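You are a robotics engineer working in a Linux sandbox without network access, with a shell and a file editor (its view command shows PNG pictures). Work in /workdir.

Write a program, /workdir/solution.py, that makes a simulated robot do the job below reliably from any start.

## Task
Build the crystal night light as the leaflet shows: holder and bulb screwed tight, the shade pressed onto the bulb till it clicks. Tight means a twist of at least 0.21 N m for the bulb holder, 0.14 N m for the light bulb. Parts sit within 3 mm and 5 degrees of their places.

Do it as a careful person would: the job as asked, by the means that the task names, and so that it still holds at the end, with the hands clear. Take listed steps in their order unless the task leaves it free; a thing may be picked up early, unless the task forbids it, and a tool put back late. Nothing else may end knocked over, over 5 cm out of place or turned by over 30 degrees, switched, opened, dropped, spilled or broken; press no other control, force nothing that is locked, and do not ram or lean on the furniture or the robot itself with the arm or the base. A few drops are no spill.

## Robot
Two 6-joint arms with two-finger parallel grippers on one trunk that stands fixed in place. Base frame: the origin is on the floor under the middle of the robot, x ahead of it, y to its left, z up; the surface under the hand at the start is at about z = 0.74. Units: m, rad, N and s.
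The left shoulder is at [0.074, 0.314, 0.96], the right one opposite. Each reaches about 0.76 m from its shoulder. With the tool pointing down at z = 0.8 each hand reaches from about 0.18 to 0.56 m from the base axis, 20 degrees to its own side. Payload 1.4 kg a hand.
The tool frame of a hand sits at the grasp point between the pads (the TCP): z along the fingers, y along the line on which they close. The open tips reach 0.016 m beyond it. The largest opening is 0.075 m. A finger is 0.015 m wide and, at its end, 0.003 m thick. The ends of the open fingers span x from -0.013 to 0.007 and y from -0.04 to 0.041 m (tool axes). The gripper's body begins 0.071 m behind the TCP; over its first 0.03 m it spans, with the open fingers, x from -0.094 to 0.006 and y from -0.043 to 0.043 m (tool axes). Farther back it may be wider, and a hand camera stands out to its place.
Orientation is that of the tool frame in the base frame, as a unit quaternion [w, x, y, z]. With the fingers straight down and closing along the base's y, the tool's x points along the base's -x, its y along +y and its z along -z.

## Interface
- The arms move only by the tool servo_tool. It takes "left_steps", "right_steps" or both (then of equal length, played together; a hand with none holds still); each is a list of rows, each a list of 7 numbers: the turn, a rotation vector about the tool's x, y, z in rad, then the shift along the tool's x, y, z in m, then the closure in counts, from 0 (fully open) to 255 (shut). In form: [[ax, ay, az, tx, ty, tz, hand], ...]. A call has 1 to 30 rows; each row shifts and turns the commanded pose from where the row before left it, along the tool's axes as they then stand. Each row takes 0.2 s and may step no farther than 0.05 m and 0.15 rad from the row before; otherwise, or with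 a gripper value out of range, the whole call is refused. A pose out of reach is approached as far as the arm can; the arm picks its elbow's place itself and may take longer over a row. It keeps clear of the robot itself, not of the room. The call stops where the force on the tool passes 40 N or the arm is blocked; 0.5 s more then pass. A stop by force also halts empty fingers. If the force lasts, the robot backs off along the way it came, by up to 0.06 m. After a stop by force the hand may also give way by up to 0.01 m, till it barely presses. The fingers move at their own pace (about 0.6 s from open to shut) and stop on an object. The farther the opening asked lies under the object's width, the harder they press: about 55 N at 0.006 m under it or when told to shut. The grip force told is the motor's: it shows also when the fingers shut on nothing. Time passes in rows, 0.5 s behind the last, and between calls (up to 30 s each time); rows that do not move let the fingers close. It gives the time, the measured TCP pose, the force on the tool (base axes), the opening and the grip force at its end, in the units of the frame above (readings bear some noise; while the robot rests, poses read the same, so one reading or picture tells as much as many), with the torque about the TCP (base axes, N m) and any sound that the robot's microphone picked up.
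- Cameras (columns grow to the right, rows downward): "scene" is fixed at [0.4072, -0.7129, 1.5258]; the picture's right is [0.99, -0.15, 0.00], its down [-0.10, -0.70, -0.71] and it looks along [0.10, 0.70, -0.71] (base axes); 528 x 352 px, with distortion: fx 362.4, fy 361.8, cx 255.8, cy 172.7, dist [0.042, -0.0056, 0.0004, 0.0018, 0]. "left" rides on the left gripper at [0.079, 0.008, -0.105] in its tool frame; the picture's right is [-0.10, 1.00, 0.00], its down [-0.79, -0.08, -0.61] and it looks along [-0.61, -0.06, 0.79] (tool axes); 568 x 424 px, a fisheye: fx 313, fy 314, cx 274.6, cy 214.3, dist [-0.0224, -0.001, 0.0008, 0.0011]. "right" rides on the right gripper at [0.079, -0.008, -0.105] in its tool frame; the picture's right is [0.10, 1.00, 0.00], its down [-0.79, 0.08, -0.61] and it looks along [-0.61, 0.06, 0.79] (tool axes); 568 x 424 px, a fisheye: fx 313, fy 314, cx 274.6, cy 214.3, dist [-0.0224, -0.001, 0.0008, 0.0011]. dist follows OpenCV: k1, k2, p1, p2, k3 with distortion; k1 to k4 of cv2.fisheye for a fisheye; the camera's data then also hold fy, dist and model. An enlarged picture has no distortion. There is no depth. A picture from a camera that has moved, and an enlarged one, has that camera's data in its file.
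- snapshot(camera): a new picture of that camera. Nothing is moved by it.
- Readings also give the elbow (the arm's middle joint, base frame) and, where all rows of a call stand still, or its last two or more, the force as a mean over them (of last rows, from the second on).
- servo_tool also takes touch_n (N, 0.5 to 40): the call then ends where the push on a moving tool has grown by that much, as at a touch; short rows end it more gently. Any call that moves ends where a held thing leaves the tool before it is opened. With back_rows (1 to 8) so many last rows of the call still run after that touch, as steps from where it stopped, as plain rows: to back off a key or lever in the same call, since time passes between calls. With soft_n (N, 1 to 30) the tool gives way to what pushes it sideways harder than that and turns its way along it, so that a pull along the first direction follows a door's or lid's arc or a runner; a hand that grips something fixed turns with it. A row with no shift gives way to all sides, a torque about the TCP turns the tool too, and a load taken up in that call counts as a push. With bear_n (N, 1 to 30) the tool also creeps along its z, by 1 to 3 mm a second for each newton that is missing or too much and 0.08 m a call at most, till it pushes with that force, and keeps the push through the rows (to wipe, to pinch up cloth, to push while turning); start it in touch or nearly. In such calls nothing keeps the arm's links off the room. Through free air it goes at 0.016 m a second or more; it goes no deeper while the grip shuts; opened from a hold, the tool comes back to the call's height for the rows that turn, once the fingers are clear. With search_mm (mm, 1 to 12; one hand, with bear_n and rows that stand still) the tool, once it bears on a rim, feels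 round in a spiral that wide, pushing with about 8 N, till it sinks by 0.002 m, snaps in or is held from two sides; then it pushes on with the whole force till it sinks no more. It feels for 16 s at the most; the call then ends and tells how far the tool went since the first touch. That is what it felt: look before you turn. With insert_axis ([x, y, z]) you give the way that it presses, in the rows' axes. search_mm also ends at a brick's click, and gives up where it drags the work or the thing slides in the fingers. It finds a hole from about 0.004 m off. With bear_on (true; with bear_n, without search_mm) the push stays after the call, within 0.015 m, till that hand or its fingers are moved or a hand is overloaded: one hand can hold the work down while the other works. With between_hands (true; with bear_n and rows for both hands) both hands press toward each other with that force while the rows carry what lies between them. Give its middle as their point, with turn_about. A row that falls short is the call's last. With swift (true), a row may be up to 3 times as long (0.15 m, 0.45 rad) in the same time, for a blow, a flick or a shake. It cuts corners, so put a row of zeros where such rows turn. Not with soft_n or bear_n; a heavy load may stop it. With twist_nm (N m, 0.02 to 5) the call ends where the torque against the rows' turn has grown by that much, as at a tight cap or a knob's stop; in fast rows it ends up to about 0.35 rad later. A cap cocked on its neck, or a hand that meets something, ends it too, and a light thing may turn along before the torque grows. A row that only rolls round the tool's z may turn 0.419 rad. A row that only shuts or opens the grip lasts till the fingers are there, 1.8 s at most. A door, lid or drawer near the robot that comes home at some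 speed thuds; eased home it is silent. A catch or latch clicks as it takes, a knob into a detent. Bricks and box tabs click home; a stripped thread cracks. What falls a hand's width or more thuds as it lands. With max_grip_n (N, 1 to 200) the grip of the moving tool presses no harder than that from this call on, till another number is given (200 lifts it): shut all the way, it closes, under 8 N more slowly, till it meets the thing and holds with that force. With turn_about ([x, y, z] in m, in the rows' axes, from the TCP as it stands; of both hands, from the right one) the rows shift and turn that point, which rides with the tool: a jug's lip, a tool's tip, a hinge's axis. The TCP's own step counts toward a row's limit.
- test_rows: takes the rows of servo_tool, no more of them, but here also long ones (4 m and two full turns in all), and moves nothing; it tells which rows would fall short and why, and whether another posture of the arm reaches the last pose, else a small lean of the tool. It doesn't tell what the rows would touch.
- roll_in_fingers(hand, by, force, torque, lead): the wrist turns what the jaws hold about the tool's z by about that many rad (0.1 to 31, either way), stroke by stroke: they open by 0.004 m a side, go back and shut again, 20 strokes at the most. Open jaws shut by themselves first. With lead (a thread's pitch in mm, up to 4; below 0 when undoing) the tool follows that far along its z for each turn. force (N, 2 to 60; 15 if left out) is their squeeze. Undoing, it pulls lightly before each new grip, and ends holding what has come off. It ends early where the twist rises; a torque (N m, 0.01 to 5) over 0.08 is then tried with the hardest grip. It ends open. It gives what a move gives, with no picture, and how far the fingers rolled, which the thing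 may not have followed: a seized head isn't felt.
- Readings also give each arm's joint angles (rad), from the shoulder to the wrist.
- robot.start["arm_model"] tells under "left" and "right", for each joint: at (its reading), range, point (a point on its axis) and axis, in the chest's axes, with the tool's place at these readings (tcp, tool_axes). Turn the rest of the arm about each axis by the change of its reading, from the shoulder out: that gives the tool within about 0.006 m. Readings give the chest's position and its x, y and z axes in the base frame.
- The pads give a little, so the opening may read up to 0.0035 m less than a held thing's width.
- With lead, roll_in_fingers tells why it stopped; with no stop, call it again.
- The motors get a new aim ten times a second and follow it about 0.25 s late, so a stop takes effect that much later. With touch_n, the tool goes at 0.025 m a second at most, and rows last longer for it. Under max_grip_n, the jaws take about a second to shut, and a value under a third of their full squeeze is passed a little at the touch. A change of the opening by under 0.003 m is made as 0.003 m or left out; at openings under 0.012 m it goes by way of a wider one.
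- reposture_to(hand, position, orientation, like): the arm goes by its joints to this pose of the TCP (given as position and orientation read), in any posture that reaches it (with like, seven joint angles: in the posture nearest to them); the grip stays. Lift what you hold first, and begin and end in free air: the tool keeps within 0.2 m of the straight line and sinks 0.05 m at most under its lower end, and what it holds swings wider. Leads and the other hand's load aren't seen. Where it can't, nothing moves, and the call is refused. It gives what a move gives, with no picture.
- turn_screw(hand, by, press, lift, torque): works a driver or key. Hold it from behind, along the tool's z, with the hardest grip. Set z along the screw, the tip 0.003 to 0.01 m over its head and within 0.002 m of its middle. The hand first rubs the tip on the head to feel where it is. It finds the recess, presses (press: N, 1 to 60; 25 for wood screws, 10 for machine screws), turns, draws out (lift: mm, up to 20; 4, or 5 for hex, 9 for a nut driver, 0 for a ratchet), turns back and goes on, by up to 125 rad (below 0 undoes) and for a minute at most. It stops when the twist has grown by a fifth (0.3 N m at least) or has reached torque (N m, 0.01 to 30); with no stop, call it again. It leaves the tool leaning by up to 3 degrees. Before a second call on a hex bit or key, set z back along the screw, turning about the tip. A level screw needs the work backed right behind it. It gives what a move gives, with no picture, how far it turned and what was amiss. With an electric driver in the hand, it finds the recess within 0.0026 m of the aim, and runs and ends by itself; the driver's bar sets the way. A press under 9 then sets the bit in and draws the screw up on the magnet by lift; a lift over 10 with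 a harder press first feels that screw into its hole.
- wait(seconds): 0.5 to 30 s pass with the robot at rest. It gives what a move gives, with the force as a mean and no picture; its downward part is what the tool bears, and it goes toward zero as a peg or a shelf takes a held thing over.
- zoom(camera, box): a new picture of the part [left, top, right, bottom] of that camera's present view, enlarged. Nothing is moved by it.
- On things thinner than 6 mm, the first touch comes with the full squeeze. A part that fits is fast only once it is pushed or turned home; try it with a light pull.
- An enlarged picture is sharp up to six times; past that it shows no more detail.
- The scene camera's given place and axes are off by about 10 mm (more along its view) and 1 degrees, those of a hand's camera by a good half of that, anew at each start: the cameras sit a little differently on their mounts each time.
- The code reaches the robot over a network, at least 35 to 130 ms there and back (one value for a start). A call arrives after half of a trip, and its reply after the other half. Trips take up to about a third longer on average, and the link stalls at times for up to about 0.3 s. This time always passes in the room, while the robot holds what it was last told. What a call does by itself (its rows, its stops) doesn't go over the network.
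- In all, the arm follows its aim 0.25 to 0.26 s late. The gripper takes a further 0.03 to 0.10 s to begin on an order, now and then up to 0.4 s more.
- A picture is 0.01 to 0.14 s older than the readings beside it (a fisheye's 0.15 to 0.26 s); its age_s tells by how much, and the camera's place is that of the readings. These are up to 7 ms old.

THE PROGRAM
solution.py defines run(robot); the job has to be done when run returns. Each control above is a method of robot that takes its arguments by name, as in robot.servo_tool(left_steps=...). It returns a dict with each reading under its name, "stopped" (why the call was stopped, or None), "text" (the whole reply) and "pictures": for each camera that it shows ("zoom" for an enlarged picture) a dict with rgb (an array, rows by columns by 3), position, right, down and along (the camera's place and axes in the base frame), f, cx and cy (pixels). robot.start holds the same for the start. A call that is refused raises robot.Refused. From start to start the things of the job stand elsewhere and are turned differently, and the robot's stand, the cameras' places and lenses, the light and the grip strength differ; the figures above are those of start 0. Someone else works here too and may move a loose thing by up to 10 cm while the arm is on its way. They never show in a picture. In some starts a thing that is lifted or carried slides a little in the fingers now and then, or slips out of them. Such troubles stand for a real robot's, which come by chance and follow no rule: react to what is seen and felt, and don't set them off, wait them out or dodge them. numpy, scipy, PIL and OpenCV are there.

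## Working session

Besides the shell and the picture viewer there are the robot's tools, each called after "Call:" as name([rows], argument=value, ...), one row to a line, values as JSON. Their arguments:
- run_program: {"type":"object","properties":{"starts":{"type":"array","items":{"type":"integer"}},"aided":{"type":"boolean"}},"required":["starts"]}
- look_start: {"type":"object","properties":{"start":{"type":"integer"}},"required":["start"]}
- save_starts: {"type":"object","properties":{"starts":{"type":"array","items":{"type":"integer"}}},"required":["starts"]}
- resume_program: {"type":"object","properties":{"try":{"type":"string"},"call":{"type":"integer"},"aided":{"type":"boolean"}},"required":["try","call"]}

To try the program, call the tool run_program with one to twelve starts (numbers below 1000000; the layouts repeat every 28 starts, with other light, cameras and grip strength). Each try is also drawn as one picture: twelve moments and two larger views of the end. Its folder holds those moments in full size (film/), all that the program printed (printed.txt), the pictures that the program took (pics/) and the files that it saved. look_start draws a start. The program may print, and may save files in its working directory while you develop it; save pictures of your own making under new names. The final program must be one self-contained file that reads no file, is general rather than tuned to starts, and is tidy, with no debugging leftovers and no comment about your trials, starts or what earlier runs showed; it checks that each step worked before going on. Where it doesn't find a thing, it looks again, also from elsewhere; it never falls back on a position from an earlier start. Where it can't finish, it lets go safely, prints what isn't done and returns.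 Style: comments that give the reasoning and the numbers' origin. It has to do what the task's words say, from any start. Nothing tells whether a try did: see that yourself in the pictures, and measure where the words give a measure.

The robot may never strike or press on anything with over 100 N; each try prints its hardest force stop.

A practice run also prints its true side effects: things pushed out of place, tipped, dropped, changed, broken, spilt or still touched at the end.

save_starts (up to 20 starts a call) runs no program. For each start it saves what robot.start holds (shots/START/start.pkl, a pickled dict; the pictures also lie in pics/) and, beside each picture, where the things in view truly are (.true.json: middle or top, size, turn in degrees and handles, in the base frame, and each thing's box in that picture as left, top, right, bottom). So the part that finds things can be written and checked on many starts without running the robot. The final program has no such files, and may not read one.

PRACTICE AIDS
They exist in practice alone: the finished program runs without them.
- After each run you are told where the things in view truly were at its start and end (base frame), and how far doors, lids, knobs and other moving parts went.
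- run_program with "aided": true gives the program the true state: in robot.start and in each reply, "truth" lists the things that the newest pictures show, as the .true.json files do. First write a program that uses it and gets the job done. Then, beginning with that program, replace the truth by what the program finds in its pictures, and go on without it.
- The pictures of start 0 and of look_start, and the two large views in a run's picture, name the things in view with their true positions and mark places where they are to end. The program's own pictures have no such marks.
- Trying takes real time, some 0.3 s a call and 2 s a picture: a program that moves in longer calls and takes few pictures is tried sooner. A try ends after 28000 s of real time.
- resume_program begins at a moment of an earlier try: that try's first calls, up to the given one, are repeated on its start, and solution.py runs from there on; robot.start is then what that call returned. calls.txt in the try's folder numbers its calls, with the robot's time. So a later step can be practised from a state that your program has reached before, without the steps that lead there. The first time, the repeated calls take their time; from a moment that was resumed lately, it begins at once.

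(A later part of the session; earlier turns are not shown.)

```bash
cd /workdir && cat src/a_geo.py src/b_shapes.py src/c_view.py
```

```text
import cv2
import numpy as np
from scipy.optimize import least_squares
from scipy.spatial.transform import Rotation

# ----------------------------------------------------------------------------------------------
# Geometry
# ----------------------------------------------------------------------------------------------
UP = np.array([0.0, 0.0, 1.0])
DEG = np.pi / 180


def norm(v):
    return float(np.sqrt(np.dot(v, v)))


def unit(v):
    v = np.asarray(v, float)
    return v / (np.linalg.norm(v, axis=-1, keepdims=True) + 1e-12)


def cross(a, b):
    return np.array([a[1] * b[2] - a[2] * b[1], a[2] * b[0] - a[0] * b[2], a[0] * b[1] - a[1] * b[0]])


def turn(v):
    """Rotation matrix of a rotation vector."""
    t = norm(v)
    if t < 1e-12:
        return np.eye(3)
    x, y, z = np.asarray(v) / t
    k = np.array([[0, -z, y], [z, 0, -x], [-y, x, 0]])
    return np.eye(3) + np.sin(t) * k + (1 - np.cos(t)) * k @ k


def rotvec(m):
    return Rotation.from_matrix(m).as_rotvec()


def angle(a, b):
    return float(np.arctan2(norm(cross(a, b)), np.dot(a, b)))


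def swing(a, b):
    """The smallest rotation that takes direction a to direction b."""
    return turn(unit(cross(a, b)) * angle(a, b))


def across(a):
    """Two unit vectors at right angles to a and to each other."""
    e = unit(cross(a, [1.0, 0, 0] if abs(a[0]) < 0.8 else [0, 1.0, 0]))
    return e, cross(a, e)


def leaning(tilt, azimuth):
    return np.array([np.sin(tilt) * np.cos(azimuth), np.sin(tilt) * np.sin(azimuth), np.cos(tilt)])


def flat(v):
    return np.array([v[0], v[1], 0.0])


def nearest_rotation(m):
    u, _, v = np.linalg.svd(m)
    return u @ v


# ----------------------------------------------------------------------------------------------
# Shapes.  Every part is turned on a lathe, so a profile describes it: points (r, z) in mm from
# the middle of its height, running up the outside; z points up in the finished lamp.  A third
# number marks a corner that shows as a line even where it is not part of the silhouette (or,
# if negative, one that is not there at all).
# ----------------------------------------------------------------------------------------------
class Shape:
    def __init__(self, name, profile):
        self.name = name
        self.set_profile(profile)

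    def set_profile(self, profile):
        self.profile = profile
        self.r, self.z = np.array([p[:2] for p in profile], float).T * 1e-3
        self.sharp = np.array([p[2] if len(p) > 2 else 0 for p in profile], float)
        self.radius, self.top, self.bottom = self.r.max(), self.z.max(), self.z.min()
        self.reach = np.hypot(self.r, self.z).max()

    def contains(self, r, z):
        """Whether points, given by radius and height, lie inside the profile (crossing count)."""
        r0, z0, r1, z1 = self.r, self.z, np.roll(self.r, -1), np.roll(self.z, -1)
        inside = np.zeros(r.shape, bool)
        for k in np.flatnonzero(z0 != z1):
            at = r0[k] + (z - z0[k]) * (r1[k] - r0[k]) / (z1[k] - z0[k])
            inside ^= ((z0[k] > z) != (z1[k] > z)) & (r < at)
        return inside

    def depth(self, axis):
        """How far the part reaches below its middle when its axis points that way."""
        return float(np.max(self.r * np.hypot(axis[0], axis[1]) - self.z * axis[2]))

    def hides(self, points, eye, centre, axis):
        """Whether the part lies on the way from each point to the eye."""
        way = unit(eye - points)
        rel = points - centre
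        mid = -np.sum(rel * way, 1)
        t = np.maximum(mid[:, None] + self.reach * np.linspace(-1, 1, 25), 0.002)
        x = rel[:, None] + way[:, None] * t[..., None]
        z = x @ axis
        r = np.sqrt(np.maximum(np.sum(x * x, 2) - z * z, 0))
        return (self.contains(r + 3e-4, z + 3e-4) & self.contains(r + 3e-4, z - 3e-4)).any(1)

    def outline(self, centre, axis, eye, step):
        """Points, tangents and weights of the lines that the part shows to an eye."""
        v = eye - centre
        h = v @ axis
        rho = norm(v - h * axis) + 1e-9
        e1 = (v - h * axis) / rho if rho > 1e-6 else across(axis)[0]
        e2 = cross(axis, e1)
        r, z = self.r, self.z
        nr, nz = np.roll(z, -1) - z, r - np.roll(r, -1)
        limit = nr * r - nz * (h - z)  # a face is seen where nr * rho * cos(phi) exceeds this

        # Circles: at sharp corners, and wherever a seen face borders on one that is turned away.
        count = np.where(r > 0, np.maximum(6, 2 * np.pi * r / step), 0).astype(int)
        k = np.repeat(np.arange(len(r)), count)
        phi = (np.arange(len(k)) - (np.cumsum(count) - count)[k] + 0.5) / count[k] * 2 * np.pi
        after = nr[k] * rho * np.cos(phi) > limit[k]
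        before = nr[k - 1] * rho * np.cos(phi) > limit[k - 1]
        convex = (nr[k - 1] * nz[k] - nz[k - 1] * nr[k]) > 0
        weight = np.where(after & before, self.sharp[k], (after != before) & convex & (self.sharp[k] >= 0))
        k, phi, weight = k[weight > 0], phi[weight > 0], weight[weight > 0]
        rr, zz, dr, dz, dphi = [r[k]], [z[k]], [0 * phi], [0 * phi], [1 + 0 * phi]
        phis, weights = [phi], [weight]

        # Straight silhouettes of the cones and cylinders.
        for k in np.flatnonzero((nr > 0) & (np.abs(limit) < nr * rho)):
            n = int(np.hypot(nr[k], nz[k]) / step + 0.7)
            s = np.tile((np.arange(n) + 0.5) / max(n, 1), 2)
            phis.append(np.repeat([1.0, -1.0], n) * np.arccos(limit[k] / (nr[k] * rho)))
            for values, new in ((rr, r[k] - s * nz[k]), (zz, z[k] + s * nr[k]), (dr, 0 * s - nz[k]),
                                (dz, 0 * s + nr[k]), (dphi, 0 * s), (weights, 0 * s + 1)):
                values.append(new)
        rr, zz, dr, dz, dphi, phi = (np.concatenate(a)[:, None] for a in (rr, zz, dr, dz, dphi, phis))
        out = np.cos(phi) * e1 + np.sin(phi) * e2
        points = centre + rr * out + zz * axis
        tangents = unit(dr * out + dz * axis + dphi * (np.cos(phi) * e2 - np.sin(phi) * e1))
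        seen = ~self.hides(points, eye, centre, axis)
        return points[seen], tangents[seen], np.concatenate(weights)[seen]


class Fingertip:
    """The outline of a finger's end as the hand's camera sees it, from the pad's near corner (mm)."""
    name, radius, reach = "fingertip", 0.02, 0.03
    CORNER = np.array([0.0056, 0, 0.016])
    LINE = np.array([(-19, 0, 0.35), (-7.3, 0, 13.5), (-4.7, 0, 16.1), (5.6, 0, 16), (6.2, 1, 15.6), (6.2, 1.9, 16.15),
                     (6.2, 2.76, 15.44), (6.2, 7.45, -11.1), (6.2, 9.8, -16.9)]) * 1e-3 - CORNER

    def __init__(self, rot, sign):
        self.line = self.LINE * [1, sign, 1] @ rot.T

    def outline(self, centre, axis, eye, step):
        counts = [int(norm(b - a) / step * 2) + 1 for a, b in zip(self.line, self.line[1:])]
        points = [np.linspace(a, b, 2 * n + 1)[1::2] for a, b, n in zip(self.line, self.line[1:], counts)]
        return centre + np.concatenate(points), np.repeat(unit(np.diff(self.line, axis=0)), counts, 0), np.ones(sum(counts))


def arc(radius, z, first, last, n):
    return [(radius * np.cos(a), z + radius * np.sin(a)) for a in np.linspace(first, last, n)]


def bored(outside):
    """Adds the 11 mm through hole, with its 1 mm chamfer at each end, to a profile."""
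    lo, hi = outside[0][1], outside[-1][1]
    return [(5.5, lo + 1, 0.7), (6.5, lo, 0.5)] + outside + [(6.5, hi, 0.5), (5.5, hi - 1, 0.7)]


def ball(radius, half):
    a = np.arcsin(half / radius)
    return bored(arc(radius, 0, -a, a, 17))


COLLAR = Shape("bronze collar", bored([(17, -6, 1), (17, 2, 0.7), (12, 6)]))
LARGE_BALL = Shape("large crystal ball", ball(23, 21))
BEAD = Shape("brass bead", bored([(9, -6), (12, -4, 0.7), (12, 4, 0.7), (9, 6)]))
SMALL_BALL = Shape("small crystal ball", ball(18.5, 16.5))
DISH = Shape("drip dish", bored([(11, -11), (34, -5.1), (34, -4.1, 1), (10.9, -8.4, 0.3), (10.9, 11, 1)]))
SLEEVE = Shape("candle sleeve", bored([(11, -18.8, 1), (11, 18.8, 1)]))
HOLDER = Shape("bulb holder", [(0, -9), (5.35, -9), (5.35, -17.9, 0.5), (6.35, -18.9, 0.5), (11, -18.9, 0.5),
                               (15, -14.9, 0.5), (15, 3.7, 0.7), (15, 18.9, 1), (8.2, 18.9, 0.3), (7.2, 17.9, 0.5),
                               (7.2, 9), (0, 9)])
BULB = Shape("light bulb", [(0, -35.1), (4.4, -35.1), (6.5, -30.8), (6.5, -19.7, 0.3), (7.9, -18.2), (10.9, -8.2)]
             + arc(20.9, 14.2, -46.5 * DEG, 90 * DEG, 17))
SHADE = Shape("small lampshade", [(0, -47), (61.5, -47), (60, -43, 1), (42.2, 25.7, 1), (40.2, 30, 1), (0, 30)])
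# The foot's heights count from the table.
FOOT = Shape("night light foot", [(0, 0), (52, 0), (52, 9, 0.7), (46.3, 10.4, 0.5), (44.1, 16.5, 0.7), (15, 24),
                                  (5, 24), (5, 194), (4, 196), (0, 196)])
# The rod's upper end, from its tip: 12 mm of thread, then the plain shaft.
ROD = Shape("rod", [(0, -36), (5, -36, -1), (5, -11.9, 1), (4.9, -11.4), (4.9, -2.5), (3.95, 0, 1), (0, 0)])
STACK = [COLLAR, LARGE_BALL, BEAD, SMALL_BALL, DISH, SLEEVE]  # in the leaflet's order
DOME, ROD_TOP = 0.024, 0.196  # heights over the table


# ----------------------------------------------------------------------------------------------
# Pictures and fitting
# ----------------------------------------------------------------------------------------------
class View:
    """A picture with its lens and its camera's pose (eye; axes as columns right, down, along)."""

    def __init__(self, picture, eye=None, axes=None):
        self.rgb = np.asarray(picture["rgb"])[..., :3].astype(np.float32)
        self.size = np.array(self.rgb.shape[1::-1])
        self.f = np.array([picture["f"], picture.get("fy", picture["f"])], float)
        self.c = np.array([picture["cx"], picture["cy"]], float)
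        self.k = np.array(picture["dist"], float) if picture.get("model") == "fisheye" else None
        self.eye = np.array(picture["position"], float) if eye is None else eye
        self.axes = nearest_rotation(np.c_[picture["right"], picture["down"], picture["along"]]) if axes is None else axes
        self.free = cv2.erode((self.rgb.max(2) > 0).astype(np.uint8), np.ones((3, 3))) > 0
        self.free = cv2.morphologyEx(self.free.astype(np.uint8), cv2.MORPH_CLOSE, np.ones((15, 15))) > 0
        self.q = self.tool = self.opening = None
        self.screens = []  # other things, which may stand in the way
        self.cache = {}

    def bend(self, t):
        return 1 + t ** 2 * (self.k[0] + t ** 2 * (self.k[1] + t ** 2 * (self.k[2] + t ** 2 * self.k[3])))

    def project(self, points):
        x = (np.asarray(points) - self.eye) @ self.axes
        if self.k is None:
            return x[..., :2] / np.maximum(x[..., 2:], 1e-3) * self.f + self.c
        r = np.hypot(x[..., :1], x[..., 1:2]) + 1e-12
        t = np.minimum(np.arctan2(r, x[..., 2:]), 1.5)
        return x[..., :2] / r * t * self.bend(t) * self.f + self.c

    def rays(self, pixels):
        x = (np.asarray(pixels, float) - self.c) / self.f
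        if self.k is None:
            return unit(np.concatenate([x, np.ones_like(x[..., :1])], -1)) @ self.axes.T
        r = np.hypot(x[..., :1], x[..., 1:]) + 1e-12
        t = r
        for _ in range(4):
            t = r / self.bend(t)
        return np.concatenate([x / r * np.sin(t), np.cos(t)], -1) @ self.axes.T

    def scale(self, point):
        """Pixels to the metre at that point."""
        d = point - self.eye
        return self.f[0] / (norm(d) if self.k is not None else max(d @ self.axes[:, 2], 0.02))

    def usable(self, pixels):
        u = np.round(pixels).astype(int)
        inside = np.all((u > 2) & (u < self.size - 3), -1)
        u = np.clip(u, 0, self.size - 1)
        return inside & self.free[u[..., 1], u[..., 0]]

    def covered(self, points):
        """Whether the camera's own hand is in the way of those points."""
        if self.tool is None:
            return np.zeros(points.shape[:-1], bool)
        x, eye = (points - self.tool[0]) @ self.tool[1], (self.eye - self.tool[0]) @ self.tool[1]
        way = x - eye
        # The fingers' sides toward the camera: 3 mm thick at the end, 8 mm at 15 mm behind the TCP.
        t = (0.007 - eye[0]) / np.minimum(way[..., 0], -1e-9)
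        at = eye + t[..., None] * way
        out = np.abs(at[..., 1]) - self.opening / 2
        hidden = (t < 1) & (at[..., 2] < 0.017) & (out < np.interp(at[..., 2], [-0.05, -0.015, 0.016], [0.025, 0.0095, 0.0045]))
        hidden &= (out > -0.0005) | (at[..., 2] < -0.058)
        # Their pads, whose far edges slope back at 45 degrees.
        t = (np.sign(way[..., 1]) * (self.opening / 2 + 0.001) - eye[1]) / (way[..., 1] + 1e-12)
        at = eye + t[..., None] * way
        hidden |= (t > 0) & (t < 1) & (at[..., 2] < 0.017) & (at[..., 0] < 0.008) & (at[..., 0] > at[..., 2] - 0.026)
        for other in self.screens:
            hidden |= other.shape.hides(points.reshape(-1, 3), self.eye, other.centre, other.axis).reshape(hidden.shape)
        return hidden

    def channels(self, blur):
        """Brightness and two colour differences."""
        if blur not in self.cache:
            r, g, b = cv2.split(cv2.GaussianBlur(self.rgb, (0, 0), blur))
            self.cache[blur] = cv2.merge([(r + g + b) / 3, 1.2 * (r - b), 1.2 * (g - (r + b) / 2)])
        return self.cache[blur]

    def directions(self, shrink, spread):
        """Edge directions as doubled-angle vectors, near unit length on any clear edge."""
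        if (shrink, spread) not in self.cache:
            img = self.channels(0.7 * shrink)[::shrink, ::shrink]
            gx, gy = (cv2.Sobel(img, -1, *d) / (8 * img[..., :1] + 200) for d in ((1, 0), (0, 1)))
            field = np.dstack([(gx * gx - gy * gy).sum(2), 2 * (gx * gy).sum(2)])
            field /= (gx * gx + gy * gy).sum(2, keepdims=True) + 0.02 ** 2
            field *= self.free[::shrink, ::shrink, None]
            self.cache[shrink, spread] = cv2.GaussianBlur(field, (0, 0), spread)
        return self.cache[shrink, spread]

    def lines(self, shape, centre, axis, spacing):
        """A part's outline in this picture: points, tangents, weights, pixels and normals."""
        points, tangents, weights = shape.outline(centre, axis, self.eye, spacing)
        u = self.project(points)
        t = unit(self.project(points + 1e-4 * tangents) - u)
        return points, tangents, weights, u, np.c_[-t[:, 1], t[:, 0]]

    def edges(self, u, normals, reach, blur):
        """Edge strength along each normal, at whole pixels from -reach to reach."""
        s = np.arange(-reach - 1, reach + 2)[None, :, None]
        along = np.c_[normals[:, 1], -normals[:, 0]][:, None] * 1.5 * blur
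        grid = (u[:, None] + s * normals[:, None]).astype(np.float32)
        img = self.channels(blur)
        v = sum(cv2.remap(img, (grid + k * along).astype(np.float32), None, cv2.INTER_LINEAR,
                          borderMode=cv2.BORDER_REPLICATE) for k in (-1, 0, 1)) / 3
        contrast = np.linalg.norm(v[:, 2:] - v[:, :-2], axis=2) / (v[..., 0].mean(1, keepdims=True) + 25)
        return contrast * blur * self.usable(grid[:, 1:-1])


class Fit:
    """A part's pose as one picture shows it."""

    def __init__(self, shape, centre, axis, score=0.0, info=None, shown=1.0):
        self.shape, self.centre, self.axis = shape, np.array(centre, float), np.array(axis, float)
        self.score, self.info, self.shown = score, info, shown


def search(view, shape, poses, radius, keep=3):
    """Slides the outline of each trial pose over the picture, up to radius (m) across the view."""
    scale = view.scale(poses[0][0])
    shrink = int(np.clip(scale * shape.radius / 22, 1, 6))
    pad = int(radius * scale / shrink) + 2
    field = view.directions(shrink, 0.9)
    found = []
    for centre, axis in poses:
        _, _, w, u, n = view.lines(shape, centre, axis, max(shape.reach / 14, 2 * shrink / scale))
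        if len(u) < 8:
            continue
        cell = np.round(u / shrink).astype(int)
        lo, hi = cell.min(0), cell.max(0) + 1
        stamp = np.zeros((*(hi - lo)[::-1], 2), np.float32)
        np.add.at(stamp, (cell[:, 1] - lo[1], cell[:, 0] - lo[0]),
                  w[:, None] * np.c_[n[:, 0] ** 2 - n[:, 1] ** 2, 2 * n[:, 0] * n[:, 1]])
        if (hi - lo).max() > 900:
            continue
        window = cv2.warpAffine(field, np.float32([[1, 0, pad - lo[0]], [0, 1, pad - lo[1]]]),
                                tuple(int(x) for x in hi - lo + 2 * pad), flags=cv2.INTER_NEAREST)
        _, best, _, at = cv2.minMaxLoc(cv2.matchTemplate(window, stamp, cv2.TM_CCORR))
        mid = view.project(centre)
        move = swing(view.rays(mid), view.rays(mid + (np.array(at) - pad) * shrink))
        found.append(Fit(shape, view.eye + move @ (centre - view.eye), move @ axis, best / w.sum()))
    return sorted(found, key=lambda f: -f.score)[:keep]


def refine(view, start, place=0.01, lean=0.2, first=0.0012):
    """Pulls the outline onto the edges.  place (m) and lean (rad) tie it to its starting pose."""
    shape, centre, axis = start.shape, start.centre.copy(), start.axis.copy()
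    scale = view.scale(centre)
    fine = max(0.8, scale * 1.2e-4)
    blur = 0.7 if fine < 1 else 1.0
    info = None
    for width in np.r_[np.geomspace(max(first * scale, 1.5 * fine), fine, 7), fine]:
        points, tangents, w, u, n = view.lines(shape, centre, axis, max(shape.reach / 40, 2.5 / scale))
        ok = view.usable(u) & ~view.covered(points)
        shown = w[ok].sum() / max(w.sum(), 1)
        if ok.sum() < 12:
            return Fit(shape, centre, axis, 0.0, None, shown)
        points, tangents, w, u, n = points[ok], tangents[ok], w[ok], u[ok], n[ok]
        reach = int(2.5 * width) + 2
        g = view.edges(u, n, reach, blur)
        s = np.arange(1 - reach, reach)
        peak = (g[:, 1:-1] >= g[:, :-2]) & (g[:, 1:-1] > g[:, 2:])
        merit = peak * g[:, 1:-1] ** 2 / (g[:, 1:-1] ** 2 + 0.025 ** 2) * np.exp(-0.25 * (s / width) ** 2)
        k, i = np.argmax(merit * g[:, 1:-1] ** 0.3, 1), np.arange(len(u))
        a, b, c = g[i, k], g[i, k + 1], g[i, k + 2]
        off = s[k] + np.clip(0.5 * (a - c) / (a - 2 * b + c - 1e-9), -0.5, 0.5)
        sure = merit[i, k] * np.exp(0.25 * (s[k] ** 2 - off ** 2) / width ** 2)

        # An edge point and the eye span a plane with the tangent; the model point belongs in it.
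        plane = unit(np.cross(view.rays(u + off[:, None] * n), tangents))
        e = np.array(across(axis))
        jac = np.c_[plane, np.cross(points - centre, plane) @ e.T]
        gap = np.sum(plane * (points - view.eye), 1)
        weight = w * sure * (scale / width) ** 2 * min(1, 40 / len(u))
        info = jac.T @ (jac * weight[:, None])
        tie = np.array([place ** -2] * 3 + [lean ** -2] * 2)
        drift = np.r_[centre - start.centre, e @ cross(start.axis, axis)]
        step = -np.linalg.solve(info + np.diag(tie), jac.T @ (weight * gap) + tie * drift)
        centre, axis = centre + step[:3], turn(step[3:] @ e) @ axis
    lift = np.zeros((5, 6))
    lift[:3, :3], lift[3:, 3:] = np.eye(3), e
    return Fit(shape, centre, axis, float(w @ sure / w.sum()), lift.T @ info @ lift, shown)
```

```bash
cd /workdir && cat src/d_kin.py src/e_room.py src/f_arm.py
```

```text
# ----------------------------------------------------------------------------------------------
# Kinematics.  The figures are the left arm's model from robot.start["arm_model"], turned back to
# zero readings; the right arm is its mirror image.
# ----------------------------------------------------------------------------------------------
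JOINT_POINTS = np.array([[0.06, 0.3, 0.9191], [0.08, 0.3, 0.96], [0.08, 0.3, 1.224],
                         [0.02, 0.3, 1.469], [-0.0195, 0.3, 1.543], [0.02, 0.2648, 1.543]])
JOINT_AXES = np.array([[0, 0, -1.0], [0, 1, 0], [0, 1, 0], [0, 1, 0], [-1, 0, 0], [0, 1, 0]])
TCP_AT_ZERO = np.array([0.064, 0.1338, 1.543])
TOOL_AT_ZERO = np.array([[1.0, 0, 0], [0, 0, -1], [0, 1, 0]])
JOINT_LOW = np.array([-2.583, -1.536, 0.035, -1.536, 0.035, -2.059])
JOINT_HIGH = np.array([3.019, 2.059, 3.054, 1.536, 3.107, 2.059])
MIRROR = {"left": np.array([1.0, 1, 1]), "right": np.array([1.0, -1, 1])}
SKEW = np.array([np.cross(np.eye(3), a) for a in JOINT_AXES])


def forward(q, side):
    """TCP, tool axes and joint points for one set of joint angles or for many."""
    q = np.asarray(q, float)
    rot = np.broadcast_to(np.eye(3), q.shape[:-1] + (3, 3))
    shift = np.zeros(q.shape[:-1] + (3,))
    points = []
    for i, (at, k) in enumerate(zip(JOINT_POINTS, SKEW)):
        points.append(rot @ at + shift)
        t = q[..., i, None, None]
        rot = rot @ (np.eye(3) + np.sin(t) * k + (1 - np.cos(t)) * (k @ k))
        shift = points[-1] - rot @ at
    m = MIRROR[side]
    return (rot @ TCP_AT_ZERO + shift) * m, rot @ TOOL_AT_ZERO * np.outer(m, m), np.stack(points, -2) * m


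def inverse(p, rot, side):
    """Joint angles with the elbow up, for one pose or for many; NaN beyond the arm's length."""
    m = MIRROR[side]
    p, rot = np.asarray(p) * m, rot * np.outer(m, m)
    wrist = p - 0.044 * rot[..., 0] - 0.1662 * rot[..., 2] - [0.06, 0.3, 0.96]
    base = np.arctan2(wrist[..., 1], wrist[..., 0])
    c, s = np.cos(base)[..., None], np.sin(base)[..., None]
    out, side_way, up = c * rot[..., 0, :] + s * rot[..., 1, :], c * rot[..., 1, :] - s * rot[..., 0, :], rot[..., 2, :]
    bend = np.arctan2(out[..., 2], up[..., 2]) % (2 * np.pi)
    x = np.hypot(wrist[..., 0], wrist[..., 1]) - 0.074 * np.sin(bend) - 0.02
    z = wrist[..., 2] - 0.074 * np.cos(bend)
    upper, fore = 0.264, np.hypot(0.06, 0.245)
    cos_elbow = (x * x + z * z - upper ** 2 - fore ** 2) / (2 * upper * fore)
    elbow = np.where(np.abs(cos_elbow) < 0.96, np.arccos(np.clip(cos_elbow, -1, 1)), np.nan)
    q2 = np.arctan2(x, z) - np.arctan2(fore * np.sin(elbow), upper + fore * cos_elbow)
    q3 = elbow + np.arctan2(0.06, 0.245)
    level = np.cos(bend)[..., None] * out - np.sin(bend)[..., None] * up
    return np.stack([-base, q2, q3, bend - q2 - q3, np.arccos(np.clip(-side_way[..., 2], -1, 1)),
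                     np.arctan2(level[..., 1], level[..., 0])], -1)


def joint_room(q):
    """Distance to the nearest joint stop (rad); negative where a pose is out of reach."""
    return np.nan_to_num(np.minimum(q - JOINT_LOW, JOINT_HIGH - q).min(-1), nan=-1.0)


def attitude(yaw, lean):
    """Tool axes: the fingers lean from straight down toward the heading yaw, the camera under them."""
    return turn(UP * yaw) @ np.diag([-1.0, 1, -1]) @ turn([0, -lean, 0])


def friction_lag(q):
    """How far each joint trails its command (rad).  The lag grows with the weight on the joint."""
    tcp, rot, points = forward(q, "left")
    out = np.stack([np.cos(q[..., 0]), -np.sin(q[..., 0]), 0 * q[..., 0]], -1)
    hand = tcp - rot @ [0.044, 0, 0.1]
    shoulder = np.abs(np.sum((0.5 * hand + 0.5 * points[..., 2, :] - points[..., 1, :]) * out, -1))
    wrist = np.abs(np.sum((hand - points[..., 3, :]) * out, -1))
    one = np.ones_like(wrist)
    return np.stack([0.008 * one, 0.005 + 0.06 * shoulder, 0.016 * one, 0.010 + 0.16 * wrist,
                     0.013 * one, 0.012 * one], -1)


# Measured with the hand's camera against small steps of each joint (rad): half the play between
# a reading and its link, and how far a joint that breaks loose may miss its aim.
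PLAY = np.array([3.2, 1.2, 1.0, 1.2, 1.5, 1.0]) * 1e-3
JUMP = np.array([1.2, 3, 4, 4, 4, 2]) * 1e-3


# ----------------------------------------------------------------------------------------------
# Calibration.  The readings come from the motors, so each arm is modelled with an offset at each
# joint, a shift of its base and an error in its camera's mount (15 numbers).  They are fitted to
# everything the camera has seen: things that stand still, the table's level and the fingertips.
# ----------------------------------------------------------------------------------------------
class Calibration:
    # Expected sizes of the errors, from the robot's description: 2 to 6 degrees and some
    # millimetres at the fingertips; 6 mm and 0.6 degrees at the camera.
    SPREAD = np.r_[np.array([1.0, 2, 2, 3.5, 3, 3]) * DEG, [0.008] * 3, [0.007] * 3, [0.7 * DEG] * 3]
    MIDDLE = np.array([0, 0.1, 1.9, 1.14, 1.57, 0])

    def __init__(self, side, mount_place, mount_axes):
        self.side, self.mount_place, self.mount_axes = side, mount_place, mount_axes
        self.set(np.zeros(15))
        self.sightings, self.plumbs, self.tips = [], [], []

    def set(self, x):
        self.x = x
        self.shift = x[6:9] + forward(self.MIDDLE, self.side)[0] - forward(self.MIDDLE + x[:6], self.side)[0]
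        self.eye, self.axes = self.mount_place + x[9:12], turn(x[12:]) @ self.mount_axes

    def tool(self, q):
        p, rot, _ = forward(q + self.x[:6], self.side)
        return p + self.shift, rot

    def joints(self, p, rot):
        return inverse(p - self.shift, rot, self.side) - self.x[:6]

    def camera(self, q):
        p, rot = self.tool(q)
        return p + rot @ self.eye, rot @ self.axes

    def readings(self, picture):
        """The joint readings behind a picture; its camera pose has more digits than they do."""
        rot = nearest_rotation(np.c_[picture["right"], picture["down"], picture["along"]]) @ self.mount_axes.T
        return inverse(picture["position"] - rot @ self.mount_place, rot, self.side)

    def note(self, view, fit, mark):
        """Files a sighting of a thing that stands at the same place as long as it has this mark."""
        spread = np.linalg.inv(fit.info + np.diag([0.02 ** -2] * 3 + [0.1 ** -2] * 3))[:3, :3]
        d = fit.centre - view.eye
        # The joints' play leaves about 0.6 mm; an edge may lie 0.8 px off, which tells on the distance.
        far = 0.005 + 0.8 / (fit.shape.radius * view.scale(fit.centre))
        spread = spread + 0.0006 ** 2 * np.eye(3) + far ** 2 * np.outer(d, d)
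        root = np.linalg.cholesky(np.linalg.inv(view.axes.T @ spread @ view.axes)).T
        self.sightings.append((view.q, view.axes.T @ d, root, mark))
        if fit.shape is FOOT:
            # The foot stands plumb, which tells how the camera is tilted.
            spread = np.linalg.inv(fit.info + np.diag([0.02 ** -2] * 3 + [0.1 ** -2] * 3))[3:, 3:]
            t = np.cross(np.eye(3), fit.axis) @ view.axes
            root = np.linalg.cholesky(np.linalg.inv(t.T @ spread @ t + 0.006 ** 2 * np.eye(3))).T
            self.plumbs.append((view.q, view.axes.T @ fit.axis, root))

    def solve(self):
        """Refits the model; gives the place of each mark.  A mark is (number, height, its doubt)."""
        q, seen, root, marks = zip(*self.sightings)
        q, seen, root = np.array(q), np.array(seen), np.array(root)
        names = sorted(set(marks))
        index = np.array([names.index(m) for m in marks])
        height, doubt = np.array([m[1:] for m in names]).T
        plumb_q, plumb, plumb_root = (np.array(a) for a in zip(*self.plumbs)) if self.plumbs else (q[:0], seen[:0], root[:0])
        tip, tip_ray = (np.array(a) for a in zip(*self.tips)) if self.tips else (seen[:0], seen[:0])

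        def misfit(x):
            self.set(x[:15])
            eye, axes = self.camera(q)
            places = x[15:].reshape(-1, 3)
            gap = np.einsum("nij,nj->ni", root, np.einsum("nji,nj->ni", axes, places[index] - eye) - seen)
            lean = np.einsum("nij,nj->ni", plumb_root, self.camera(plumb_q)[1][:, 2] - plumb)
            fingers = (unit((tip - self.eye) @ self.axes) - tip_ray) / 0.002
            soft = np.r_[gap.ravel(), lean.ravel()]
            return np.r_[soft / (1 + (soft / 2.5) ** 2) ** 0.25, (places[:, 2] - height) / doubt, fingers.ravel(), x[:15] / self.SPREAD]

        eye, axes = self.camera(q)
        guess = eye + np.einsum("nij,nj->ni", axes, seen)
        start = np.r_[self.x, np.concatenate([np.median(guess[index == i], 0) for i in range(len(names))])]
        result = least_squares(misfit, start, x_scale=np.r_[self.SPREAD, [0.005] * 3 * len(names)], max_nfev=40)
        self.set(result.x[:15])
        return dict(zip(names, result.x[15:].reshape(-1, 3)))


# ----------------------------------------------------------------------------------------------
# The room: what stands where, and how near the hand comes to it
# ----------------------------------------------------------------------------------------------
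TABLE = 0.74
BOARD = 0.008  # thickness of the two parts boards

# Each shape as rounded drums (radius, bottom, top, rounding; mm), for keeping clear of it.
SOLIDS = {
    COLLAR: [(17, -6, 6, 1)], LARGE_BALL: [(23, -23, 23, 23)], BEAD: [(12, -6, 6, 1)],
    SMALL_BALL: [(18.5, -18.5, 18.5, 18.5)], DISH: [(34, -11, -5, 1), (11, -11, 11, 0)],
    SLEEVE: [(11, -19, 19, 0)], HOLDER: [(15, -19, 19, 0)], BULB: [(21, -7, 35, 21), (8, -35, 0, 2)],
    FOOT: [(52, 0, 18, 2), (25, 0, 27, 5), (5, 0, 196, 0)],
    SHADE: [(62, -47, -10, 0), (52, -10, 30, 0), (6, 0, 47, 1)],
}


class Thing:
    def __init__(self, shape, centre, axis):
        self.shape, self.centre, self.axis = shape, np.array(centre, float), np.array(axis, float)
        self.mark = None

    def distance(self, points):
        rel = points - self.centre
        z = rel @ self.axis
        r = np.sqrt(np.maximum(np.sum(rel * rel, -1) - z * z, 0))
        best = np.inf
        for radius, lo, hi, soft in np.array(SOLIDS[self.shape]) * 1e-3:
            a, b = r - radius + soft, np.abs(z - (lo + hi) / 2) - (hi - lo) / 2 + soft
            best = np.minimum(best, np.hypot(np.maximum(a, 0), np.maximum(b, 0)) + np.minimum(np.maximum(a, b), 0) - soft)
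        return best


class Box:
    def __init__(self, centre, half, yaw=0.0):
        self.centre, self.half, self.axes = np.array(centre, float), np.array(half, float), turn(UP * yaw)

    def distance(self, points):
        d = np.abs((points - self.centre) @ self.axes) - self.half
        return np.linalg.norm(np.maximum(d, 0), axis=-1) + np.minimum(d.max(-1), 0)

    def outside(self, points):
        """Distance from its outline, seen from above; negative over it."""
        d = (np.abs((points - self.centre) @ self.axes) - self.half)[..., :2]
        return np.linalg.norm(np.maximum(d, 0), axis=-1) + np.minimum(d.max(-1), 0)


class Room:
    def __init__(self):
        self.things, self.boards, self.studs = {}, [], []
        # The robot's own beam, trunk and shoulders, as far out as test_rows keeps the hand from them.
        self.walls = [Box([0, 0, 0.822], [0.171, 0.435, 0.027]), Box([0, 0, 0.7], [0.045, 0.18, 0.37]),
                      Box([0.02, 0.3, 0.93], [0.085, 0.08, 0.045]), Box([0.02, -0.3, 0.93], [0.085, 0.08, 0.045])]

    def level(self, point):
        """Height of the surface under a point."""
        return TABLE + BOARD * any(b.outside(point) < 0 for b in self.boards)

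    def floor_distance(self, points):
        return np.min([points[..., 2] - TABLE] + [b.distance(points) for b in self.boards], 0)

    def distance(self, points, skip=()):
        """Distance to all that stands on the table and the boards."""
        others = [t for s, t in self.things.items() if s not in skip] + self.studs + self.walls
        return np.min([np.ones(points.shape[:-1])] + [t.distance(points) for t in others], 0)


# The hand as spheres (x, y, z, radius; mm, tool axes).  A finger's y counts from its pad.
FINGER = np.array([(4.5, 1.5, 14.5, 1.5), (-4.5, 1.5, 14.5, 1.5), (4.5, 2, 6, 2.5), (-11, 2, 6, 2.5), (4, 3, -5, 3.5),
                   (-8, 3, -5, 3.5), (-20, 3, -5, 3.5), (2, 5, -20, 6), (-15, 5, -20, 6), (-32, 5, -20, 6),
                   (0, 10, -38, 10), (-28, 10, -38, 10), (-55, 10, -38, 10), (-3, 11, -56, 13),
                   (-42, 11, -56, 13), (-78, 11, -58, 13)]) * 1e-3
BODY = np.array([(x, y, -81, 16) for x in (-79, -56, -33, -9) for y in (-30, -10, 10, 30)]
                + [(-44, 0, -118, 40), (-44, 0, -160, 40), (20, 0, -118, 10), (45, 0, -118, 10),
                   (68, 0, -115, 12), (84, 0, -111, 19)]) * 1e-3
TIPS = np.tile(np.arange(len(FINGER)) < 7, 2)  # the spheres that come near the surface in a grasp


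def hand_spheres(opening):
    fingers = np.r_[FINGER, FINGER]
    fingers[:, 1] = (fingers[:, 1] + opening / 2) * np.repeat([1, -1], len(FINGER))
    return np.r_[fingers, BODY]


# ----------------------------------------------------------------------------------------------
# An arm with its gripper and camera
# ----------------------------------------------------------------------------------------------
class Trouble(Exception):
    """A step did not work; the caller may try again another way."""


class Lost(Trouble):
    """A thing is not where it was believed to be."""

    def __init__(self, shape):
        super().__init__("the %s is not where it was" % shape.name)
        self.shape = shape


class Hold:
    """A thing in the fingers, with its centre and axis in tool axes."""

    def __init__(self, thing, centre, axis):
        self.thing, self.centre, self.axis = thing, centre, axis


WIDEST = 0.075


def closure_for(opening):
    return int(np.clip(round(255 * (1 - opening / WIDEST)), 0, 255))


class Arm:
    def __init__(self, robot, side, room):
        self.robot, self.side, self.room = robot, side, room
        self.q = np.delete(robot.start[side + "_joint angles"], 2)
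        self.read(robot.start)
        self.command = self.q.copy()
        self.closure, self.held, self.other = 0, None, None
        self.nudges = 0
        picture = robot.start["pictures"][side]
        p, rot, _ = forward(self.q, side)
        axes = nearest_rotation(np.c_[picture["right"], picture["down"], picture["along"]])
        self.cal = Calibration(side, rot.T @ (picture["position"] - p), rot.T @ axes)
        self.lens = View(picture)

    def read(self, reply):
        self.reply = reply
        reading = np.delete(reply[self.side + "_joint angles"], 2)  # the third reading is a dummy
        self.slack = np.clip(reading - self.q, -PLAY, PLAY)
        self.q = reading - self.slack
        self.opening = reply[self.side + "_gripper_width"]

    def pose(self):
        return self.cal.tool(self.q)

    def heading(self, point):
        """The direction from the arm's first joint to a point."""
        return float(np.arctan2(point[1] - 0.3 * MIRROR[self.side][1], point[0] - 0.06))

    def reach(self, p, rot, room=0.04):
        q = self.cal.joints(p, rot)
        if np.any(joint_room(q) < room):
            raise Trouble("out of reach")
        return q

    # ---- moving ----
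    def send(self, commands, rest=1, **options):
        """Plays joint commands as servo rows; tells whether all of them ran."""
        commands = [self.command] + list(commands) + [commands[-1] if len(commands) else self.command] * rest
        p, rot, _ = forward(commands, self.side)
        rows = [[*map(float, rotvec(rot[i].T @ rot[i + 1])), *map(float, rot[i].T @ (p[i + 1] - p[i])), self.closure]
                for i in range(len(p) - 1)]
        for i in range(0, len(rows), 30):
            self.read(self.robot.servo_tool(**{self.side + "_steps": rows[i:i + 30]}, **options))
            if self.reply["stopped"] or any("out of reach" in key for key in self.reply):
                self.command = self.q.copy()
                return False
            self.command = commands[min(i + 30, len(rows))]
        return True

    def follow(self, path, step=0.04, swing_step=0.14, rest=1, **options):
        """Takes the joints along a path.  Each command leads its joint by the friction's lag."""
        at, lead, commands = self.q, self.command - self.q, [self.command]
        for q in path:
            move, lag = q - at, friction_lag(q)
            way = np.sign(move)
            sliding = (lead * way > 0.6 * lag) & (lead * way < 1.6 * lag + 0.004) & (np.abs(move) < 0.03)
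            moves = np.abs(move) > 0.0015
            lead = np.where(moves & ~sliding, way * lag, lead)
            at = np.where(moves, q, at)
            commands.append(at + lead)
        fine = np.concatenate([np.linspace(a, b, 41)[1:] for a, b in zip(commands, commands[1:])])
        fine = np.r_[[self.command], fine]
        p, rot, _ = forward(fine, self.side)
        turned = np.linalg.norm(np.diff(rot, axis=0), axis=(1, 2)) / np.sqrt(2)
        rows = np.r_[0, np.cumsum(np.maximum(np.linalg.norm(np.diff(p, axis=0), axis=1) / step, turned / swing_step) + 1e-9)]
        marks = np.linspace(0, rows[-1], int(np.ceil(rows[-1])) + 1)[1:]
        return self.send(list(np.array([np.interp(marks, rows, j) for j in fine.T]).T), rest, **options)

    def straight(self, p, rot, pivot=np.zeros(3)):
        """Joint path on which the point pivot (tool axes) goes straight to its place at that pose."""
        p0, rot0 = self.pose()
        a, b, spin = p0 + rot0 @ pivot, p + rot @ pivot, rotvec(rot @ rot0.T)
        share = np.linspace(0, 1, 2 + int(max(norm(b - a) / 0.012, norm(spin) / 0.08)))[1:]
        rots = np.array([turn(s * spin) @ rot0 for s in share])
        return self.reach(a + share[:, None] * (b - a) - rots @ pivot, rots, 0.0)

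    def line(self, p, rot=None, step=0.025, pivot=np.zeros(3), **options):
        return self.follow(self.straight(p, self.pose()[1] if rot is None else rot, pivot), step, **options)

    def settle(self, p, rot, point=np.zeros(3), level=0.0008, height=0.0012, tilt=0.025, tries=8):
        """Nudges the hand till its point (tool axes) is that near its place at the pose.

        A joint that moves at all moves by jumps, so each nudge uses the joints that do least harm.
        """
        def miss(q):
            now, axes = self.cal.tool(q)
            return np.r_[(p + rot @ point - now - axes @ point) / [level, level, height], rotvec(rot @ axes.T) / tilt]

        def worst(e):
            return max(norm(e[:2]), abs(e[2]), norm(e[3:]))

        for _ in range(tries):
            e = miss(self.q)
            if worst(e) < 1:
                break
            jac = np.array([e - miss(self.q + 1e-3 * d) for d in np.eye(6)]).T / 1e-3
            lead, lag = self.command - self.q, friction_lag(self.q)
            options = []
            for bits in range(1, 64):
                used = (bits >> np.arange(6)) % 2
                move = np.linalg.lstsq(jac * used, e, rcond=1e-6)[0] * used
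                rest = e - jac @ move
                doubt = jac * used * JUMP * np.where(move * lead > 0, 1, 1.4)
                options.append((worst(rest) > 0.6, rest @ rest + np.sum(doubt ** 2), bits, move))
            move = min(options)[3]
            way = np.sign(move)
            goal = np.where(way, self.q + move + way * np.maximum(lead * way + 0.0005, 0.8 * lag), self.command)
            if not self.send(list(np.linspace(self.command, goal, 3 + int(np.abs(move).max() / 0.03))[1:])):
                break
            self.nudges += 1
        return worst(miss(self.q))

    def grip(self, opening, force=None):
        """Opens to that width or, given a force (N), shuts on what lies between the fingers."""
        self.closure = 255 if force else closure_for(opening)
        self.send([], rest=1, **({"max_grip_n": force} if force else {}))

    # ---- keeping clear ----
    def spheres(self, q, opening=None, load=True):
        """Centres and radii of the spheres that cover the hand, its load, wrist and forearm."""
        p, rot, joints = forward(q + self.cal.x[:6], self.side)
        hand = hand_spheres(self.opening if opening is None else opening)
        if self.held and load:
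            hold, shape = self.held, self.held.thing.shape
            e = np.array(across(hold.axis))
            for radius, lo, hi, soft in np.array(SOLIDS[shape]) * 1e-3:
                size = min(radius, (hi - lo) / 2)
                ring = np.r_[e, -e, (e + e[::-1] * [[1], [-1]]) * 0.707, -(e + e[::-1] * [[1], [-1]]) * 0.707]
                for z in (lo + size, hi - size):
                    hand = np.r_[hand, np.c_[hold.centre + z * hold.axis + ring * (radius - size), [size] * 8]]
        centres = p[..., None, :] + np.einsum("...ij,nj->...ni", rot, hand[:, :3])
        share = np.array([0, 0.25, 0.5, 0.75])[:, None]
        links = np.concatenate([joints[..., 4:5, :], joints[..., 3:4, :] * (1 - share) + joints[..., 2:3, :] * share], -2)
        return np.concatenate([centres, links], -2) + self.cal.shift, np.r_[hand[:, 3], [0.04] * 5]

    def clearance(self, q, opening=None, skip=(), load=True):
        centres, radii = self.spheres(q, opening, load)
        skip = list(skip) + ([self.held.thing.shape] if self.held else [])
        d = np.minimum(self.room.floor_distance(centres), self.room.distance(centres, skip))
        theirs, sizes = self.other.spheres(self.other.q)
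        big = sizes > 0.012
        d = np.minimum(d, (np.linalg.norm(centres[..., None, :] - theirs[big], axis=-1) - sizes[big] - 0.015).min(-1))
        return (d - radii).min(-1)

    def route(self, goal, margin=0.03):
        """Joint waypoints to the goal that keep the margin, but for a cone round each end."""
        ends = np.array([self.q, goal])
        spare, (places, rots) = self.clearance(ends), self.cal.tool(ends)

        def shortfall(stops):
            q = np.concatenate([np.linspace(a, b, 3 + int(np.abs(b - a).max() / 0.06)) for a, b in zip(stops, stops[1:])])
            away = np.linalg.norm(self.cal.tool(q)[0][:, None] - places, axis=2)
            return float(np.max(np.minimum(margin, (spare - 0.004 + 0.15 * away).min(1)) - self.clearance(q)))

        def raised(k):
            """The end itself, and poses over it that are in reach, leaning more where they must."""
            found = [[]]
            for height in (places[k][2] + 0.05, 0.9, 1.0, 1.08):
                for tip in (0.0, 0.3, 0.6):
                    q = self.cal.joints(np.r_[places[k][:2], height], rots[k] @ turn([0, -tip, 0]))
                    if height > places[k][2] + 0.02 and joint_room(q) > 0.05:
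                        found.append([q])
                        break
            return found

        between = [[]] + [[self.cal.joints(np.array([0.06, 0.3 * MIRROR[self.side][1], z]) + 0.33 * leaning(np.pi / 2, -b), attitude(-b, 0.7))]
                          for z in (1.02, 1.12) for b in (ends[:, 0].mean() * MIRROR[self.side][1],)]
        ways = [[self.q] + a + m + b + [goal] for a in raised(0) for b in raised(1) for m in between]
        ways.sort(key=lambda w: np.abs(np.diff(w, axis=0) * [2, 2, 2, 1, 1, 0.5]).max(1).sum() + 0.1 * len(w))
        best, least = None, np.inf
        for way in ways:
            short = shortfall(way)
            if short < least:
                best, least = way, short
            if least <= 0:
                break
        if least > 0.6 * margin:
            raise Trouble("no clear way")
        return best[1:]

    def travel(self, goal, step=0.04, rest=1):
        stops = self.route(goal)
        for q in stops:
            if not self.follow([q], step, rest=rest if q is stops[-1] else 0):
                raise Trouble("the arm was stopped on its way")

    # ---- seeing ----
    def view(self, picture):
        q = self.cal.readings(picture) - self.slack
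        view = View(picture, *self.cal.camera(q))
        view.q, view.opening = q, self.opening
        view.tool = self.cal.tool(q)
        return view

    def snapshot(self):
        return self.view(self.robot.snapshot(camera=self.side)["pictures"][self.side])

    def aim(self, points):
        """Where points lie in the camera's whole picture as the arm now stands."""
        self.lens.eye, self.lens.axes = self.cal.camera(self.q)
        return self.lens.project(points)

    def zoom(self, centre, radius):
        """An enlarged picture of the ball of that radius round the centre."""
        u = self.aim(centre)
        if not self.lens.usable(u):
            raise Trouble("out of the camera's view")
        half = np.clip(radius * self.lens.scale(centre), 48, 200)  # 48 px is six times enlarged
        u = np.clip(u, half, self.lens.size - half)
        box = [int(x) for x in np.r_[np.round(u) - int(half), np.round(u) + int(half)]]
        return self.view(self.robot.zoom(camera=self.side, box=box)["pictures"]["zoom"])
```

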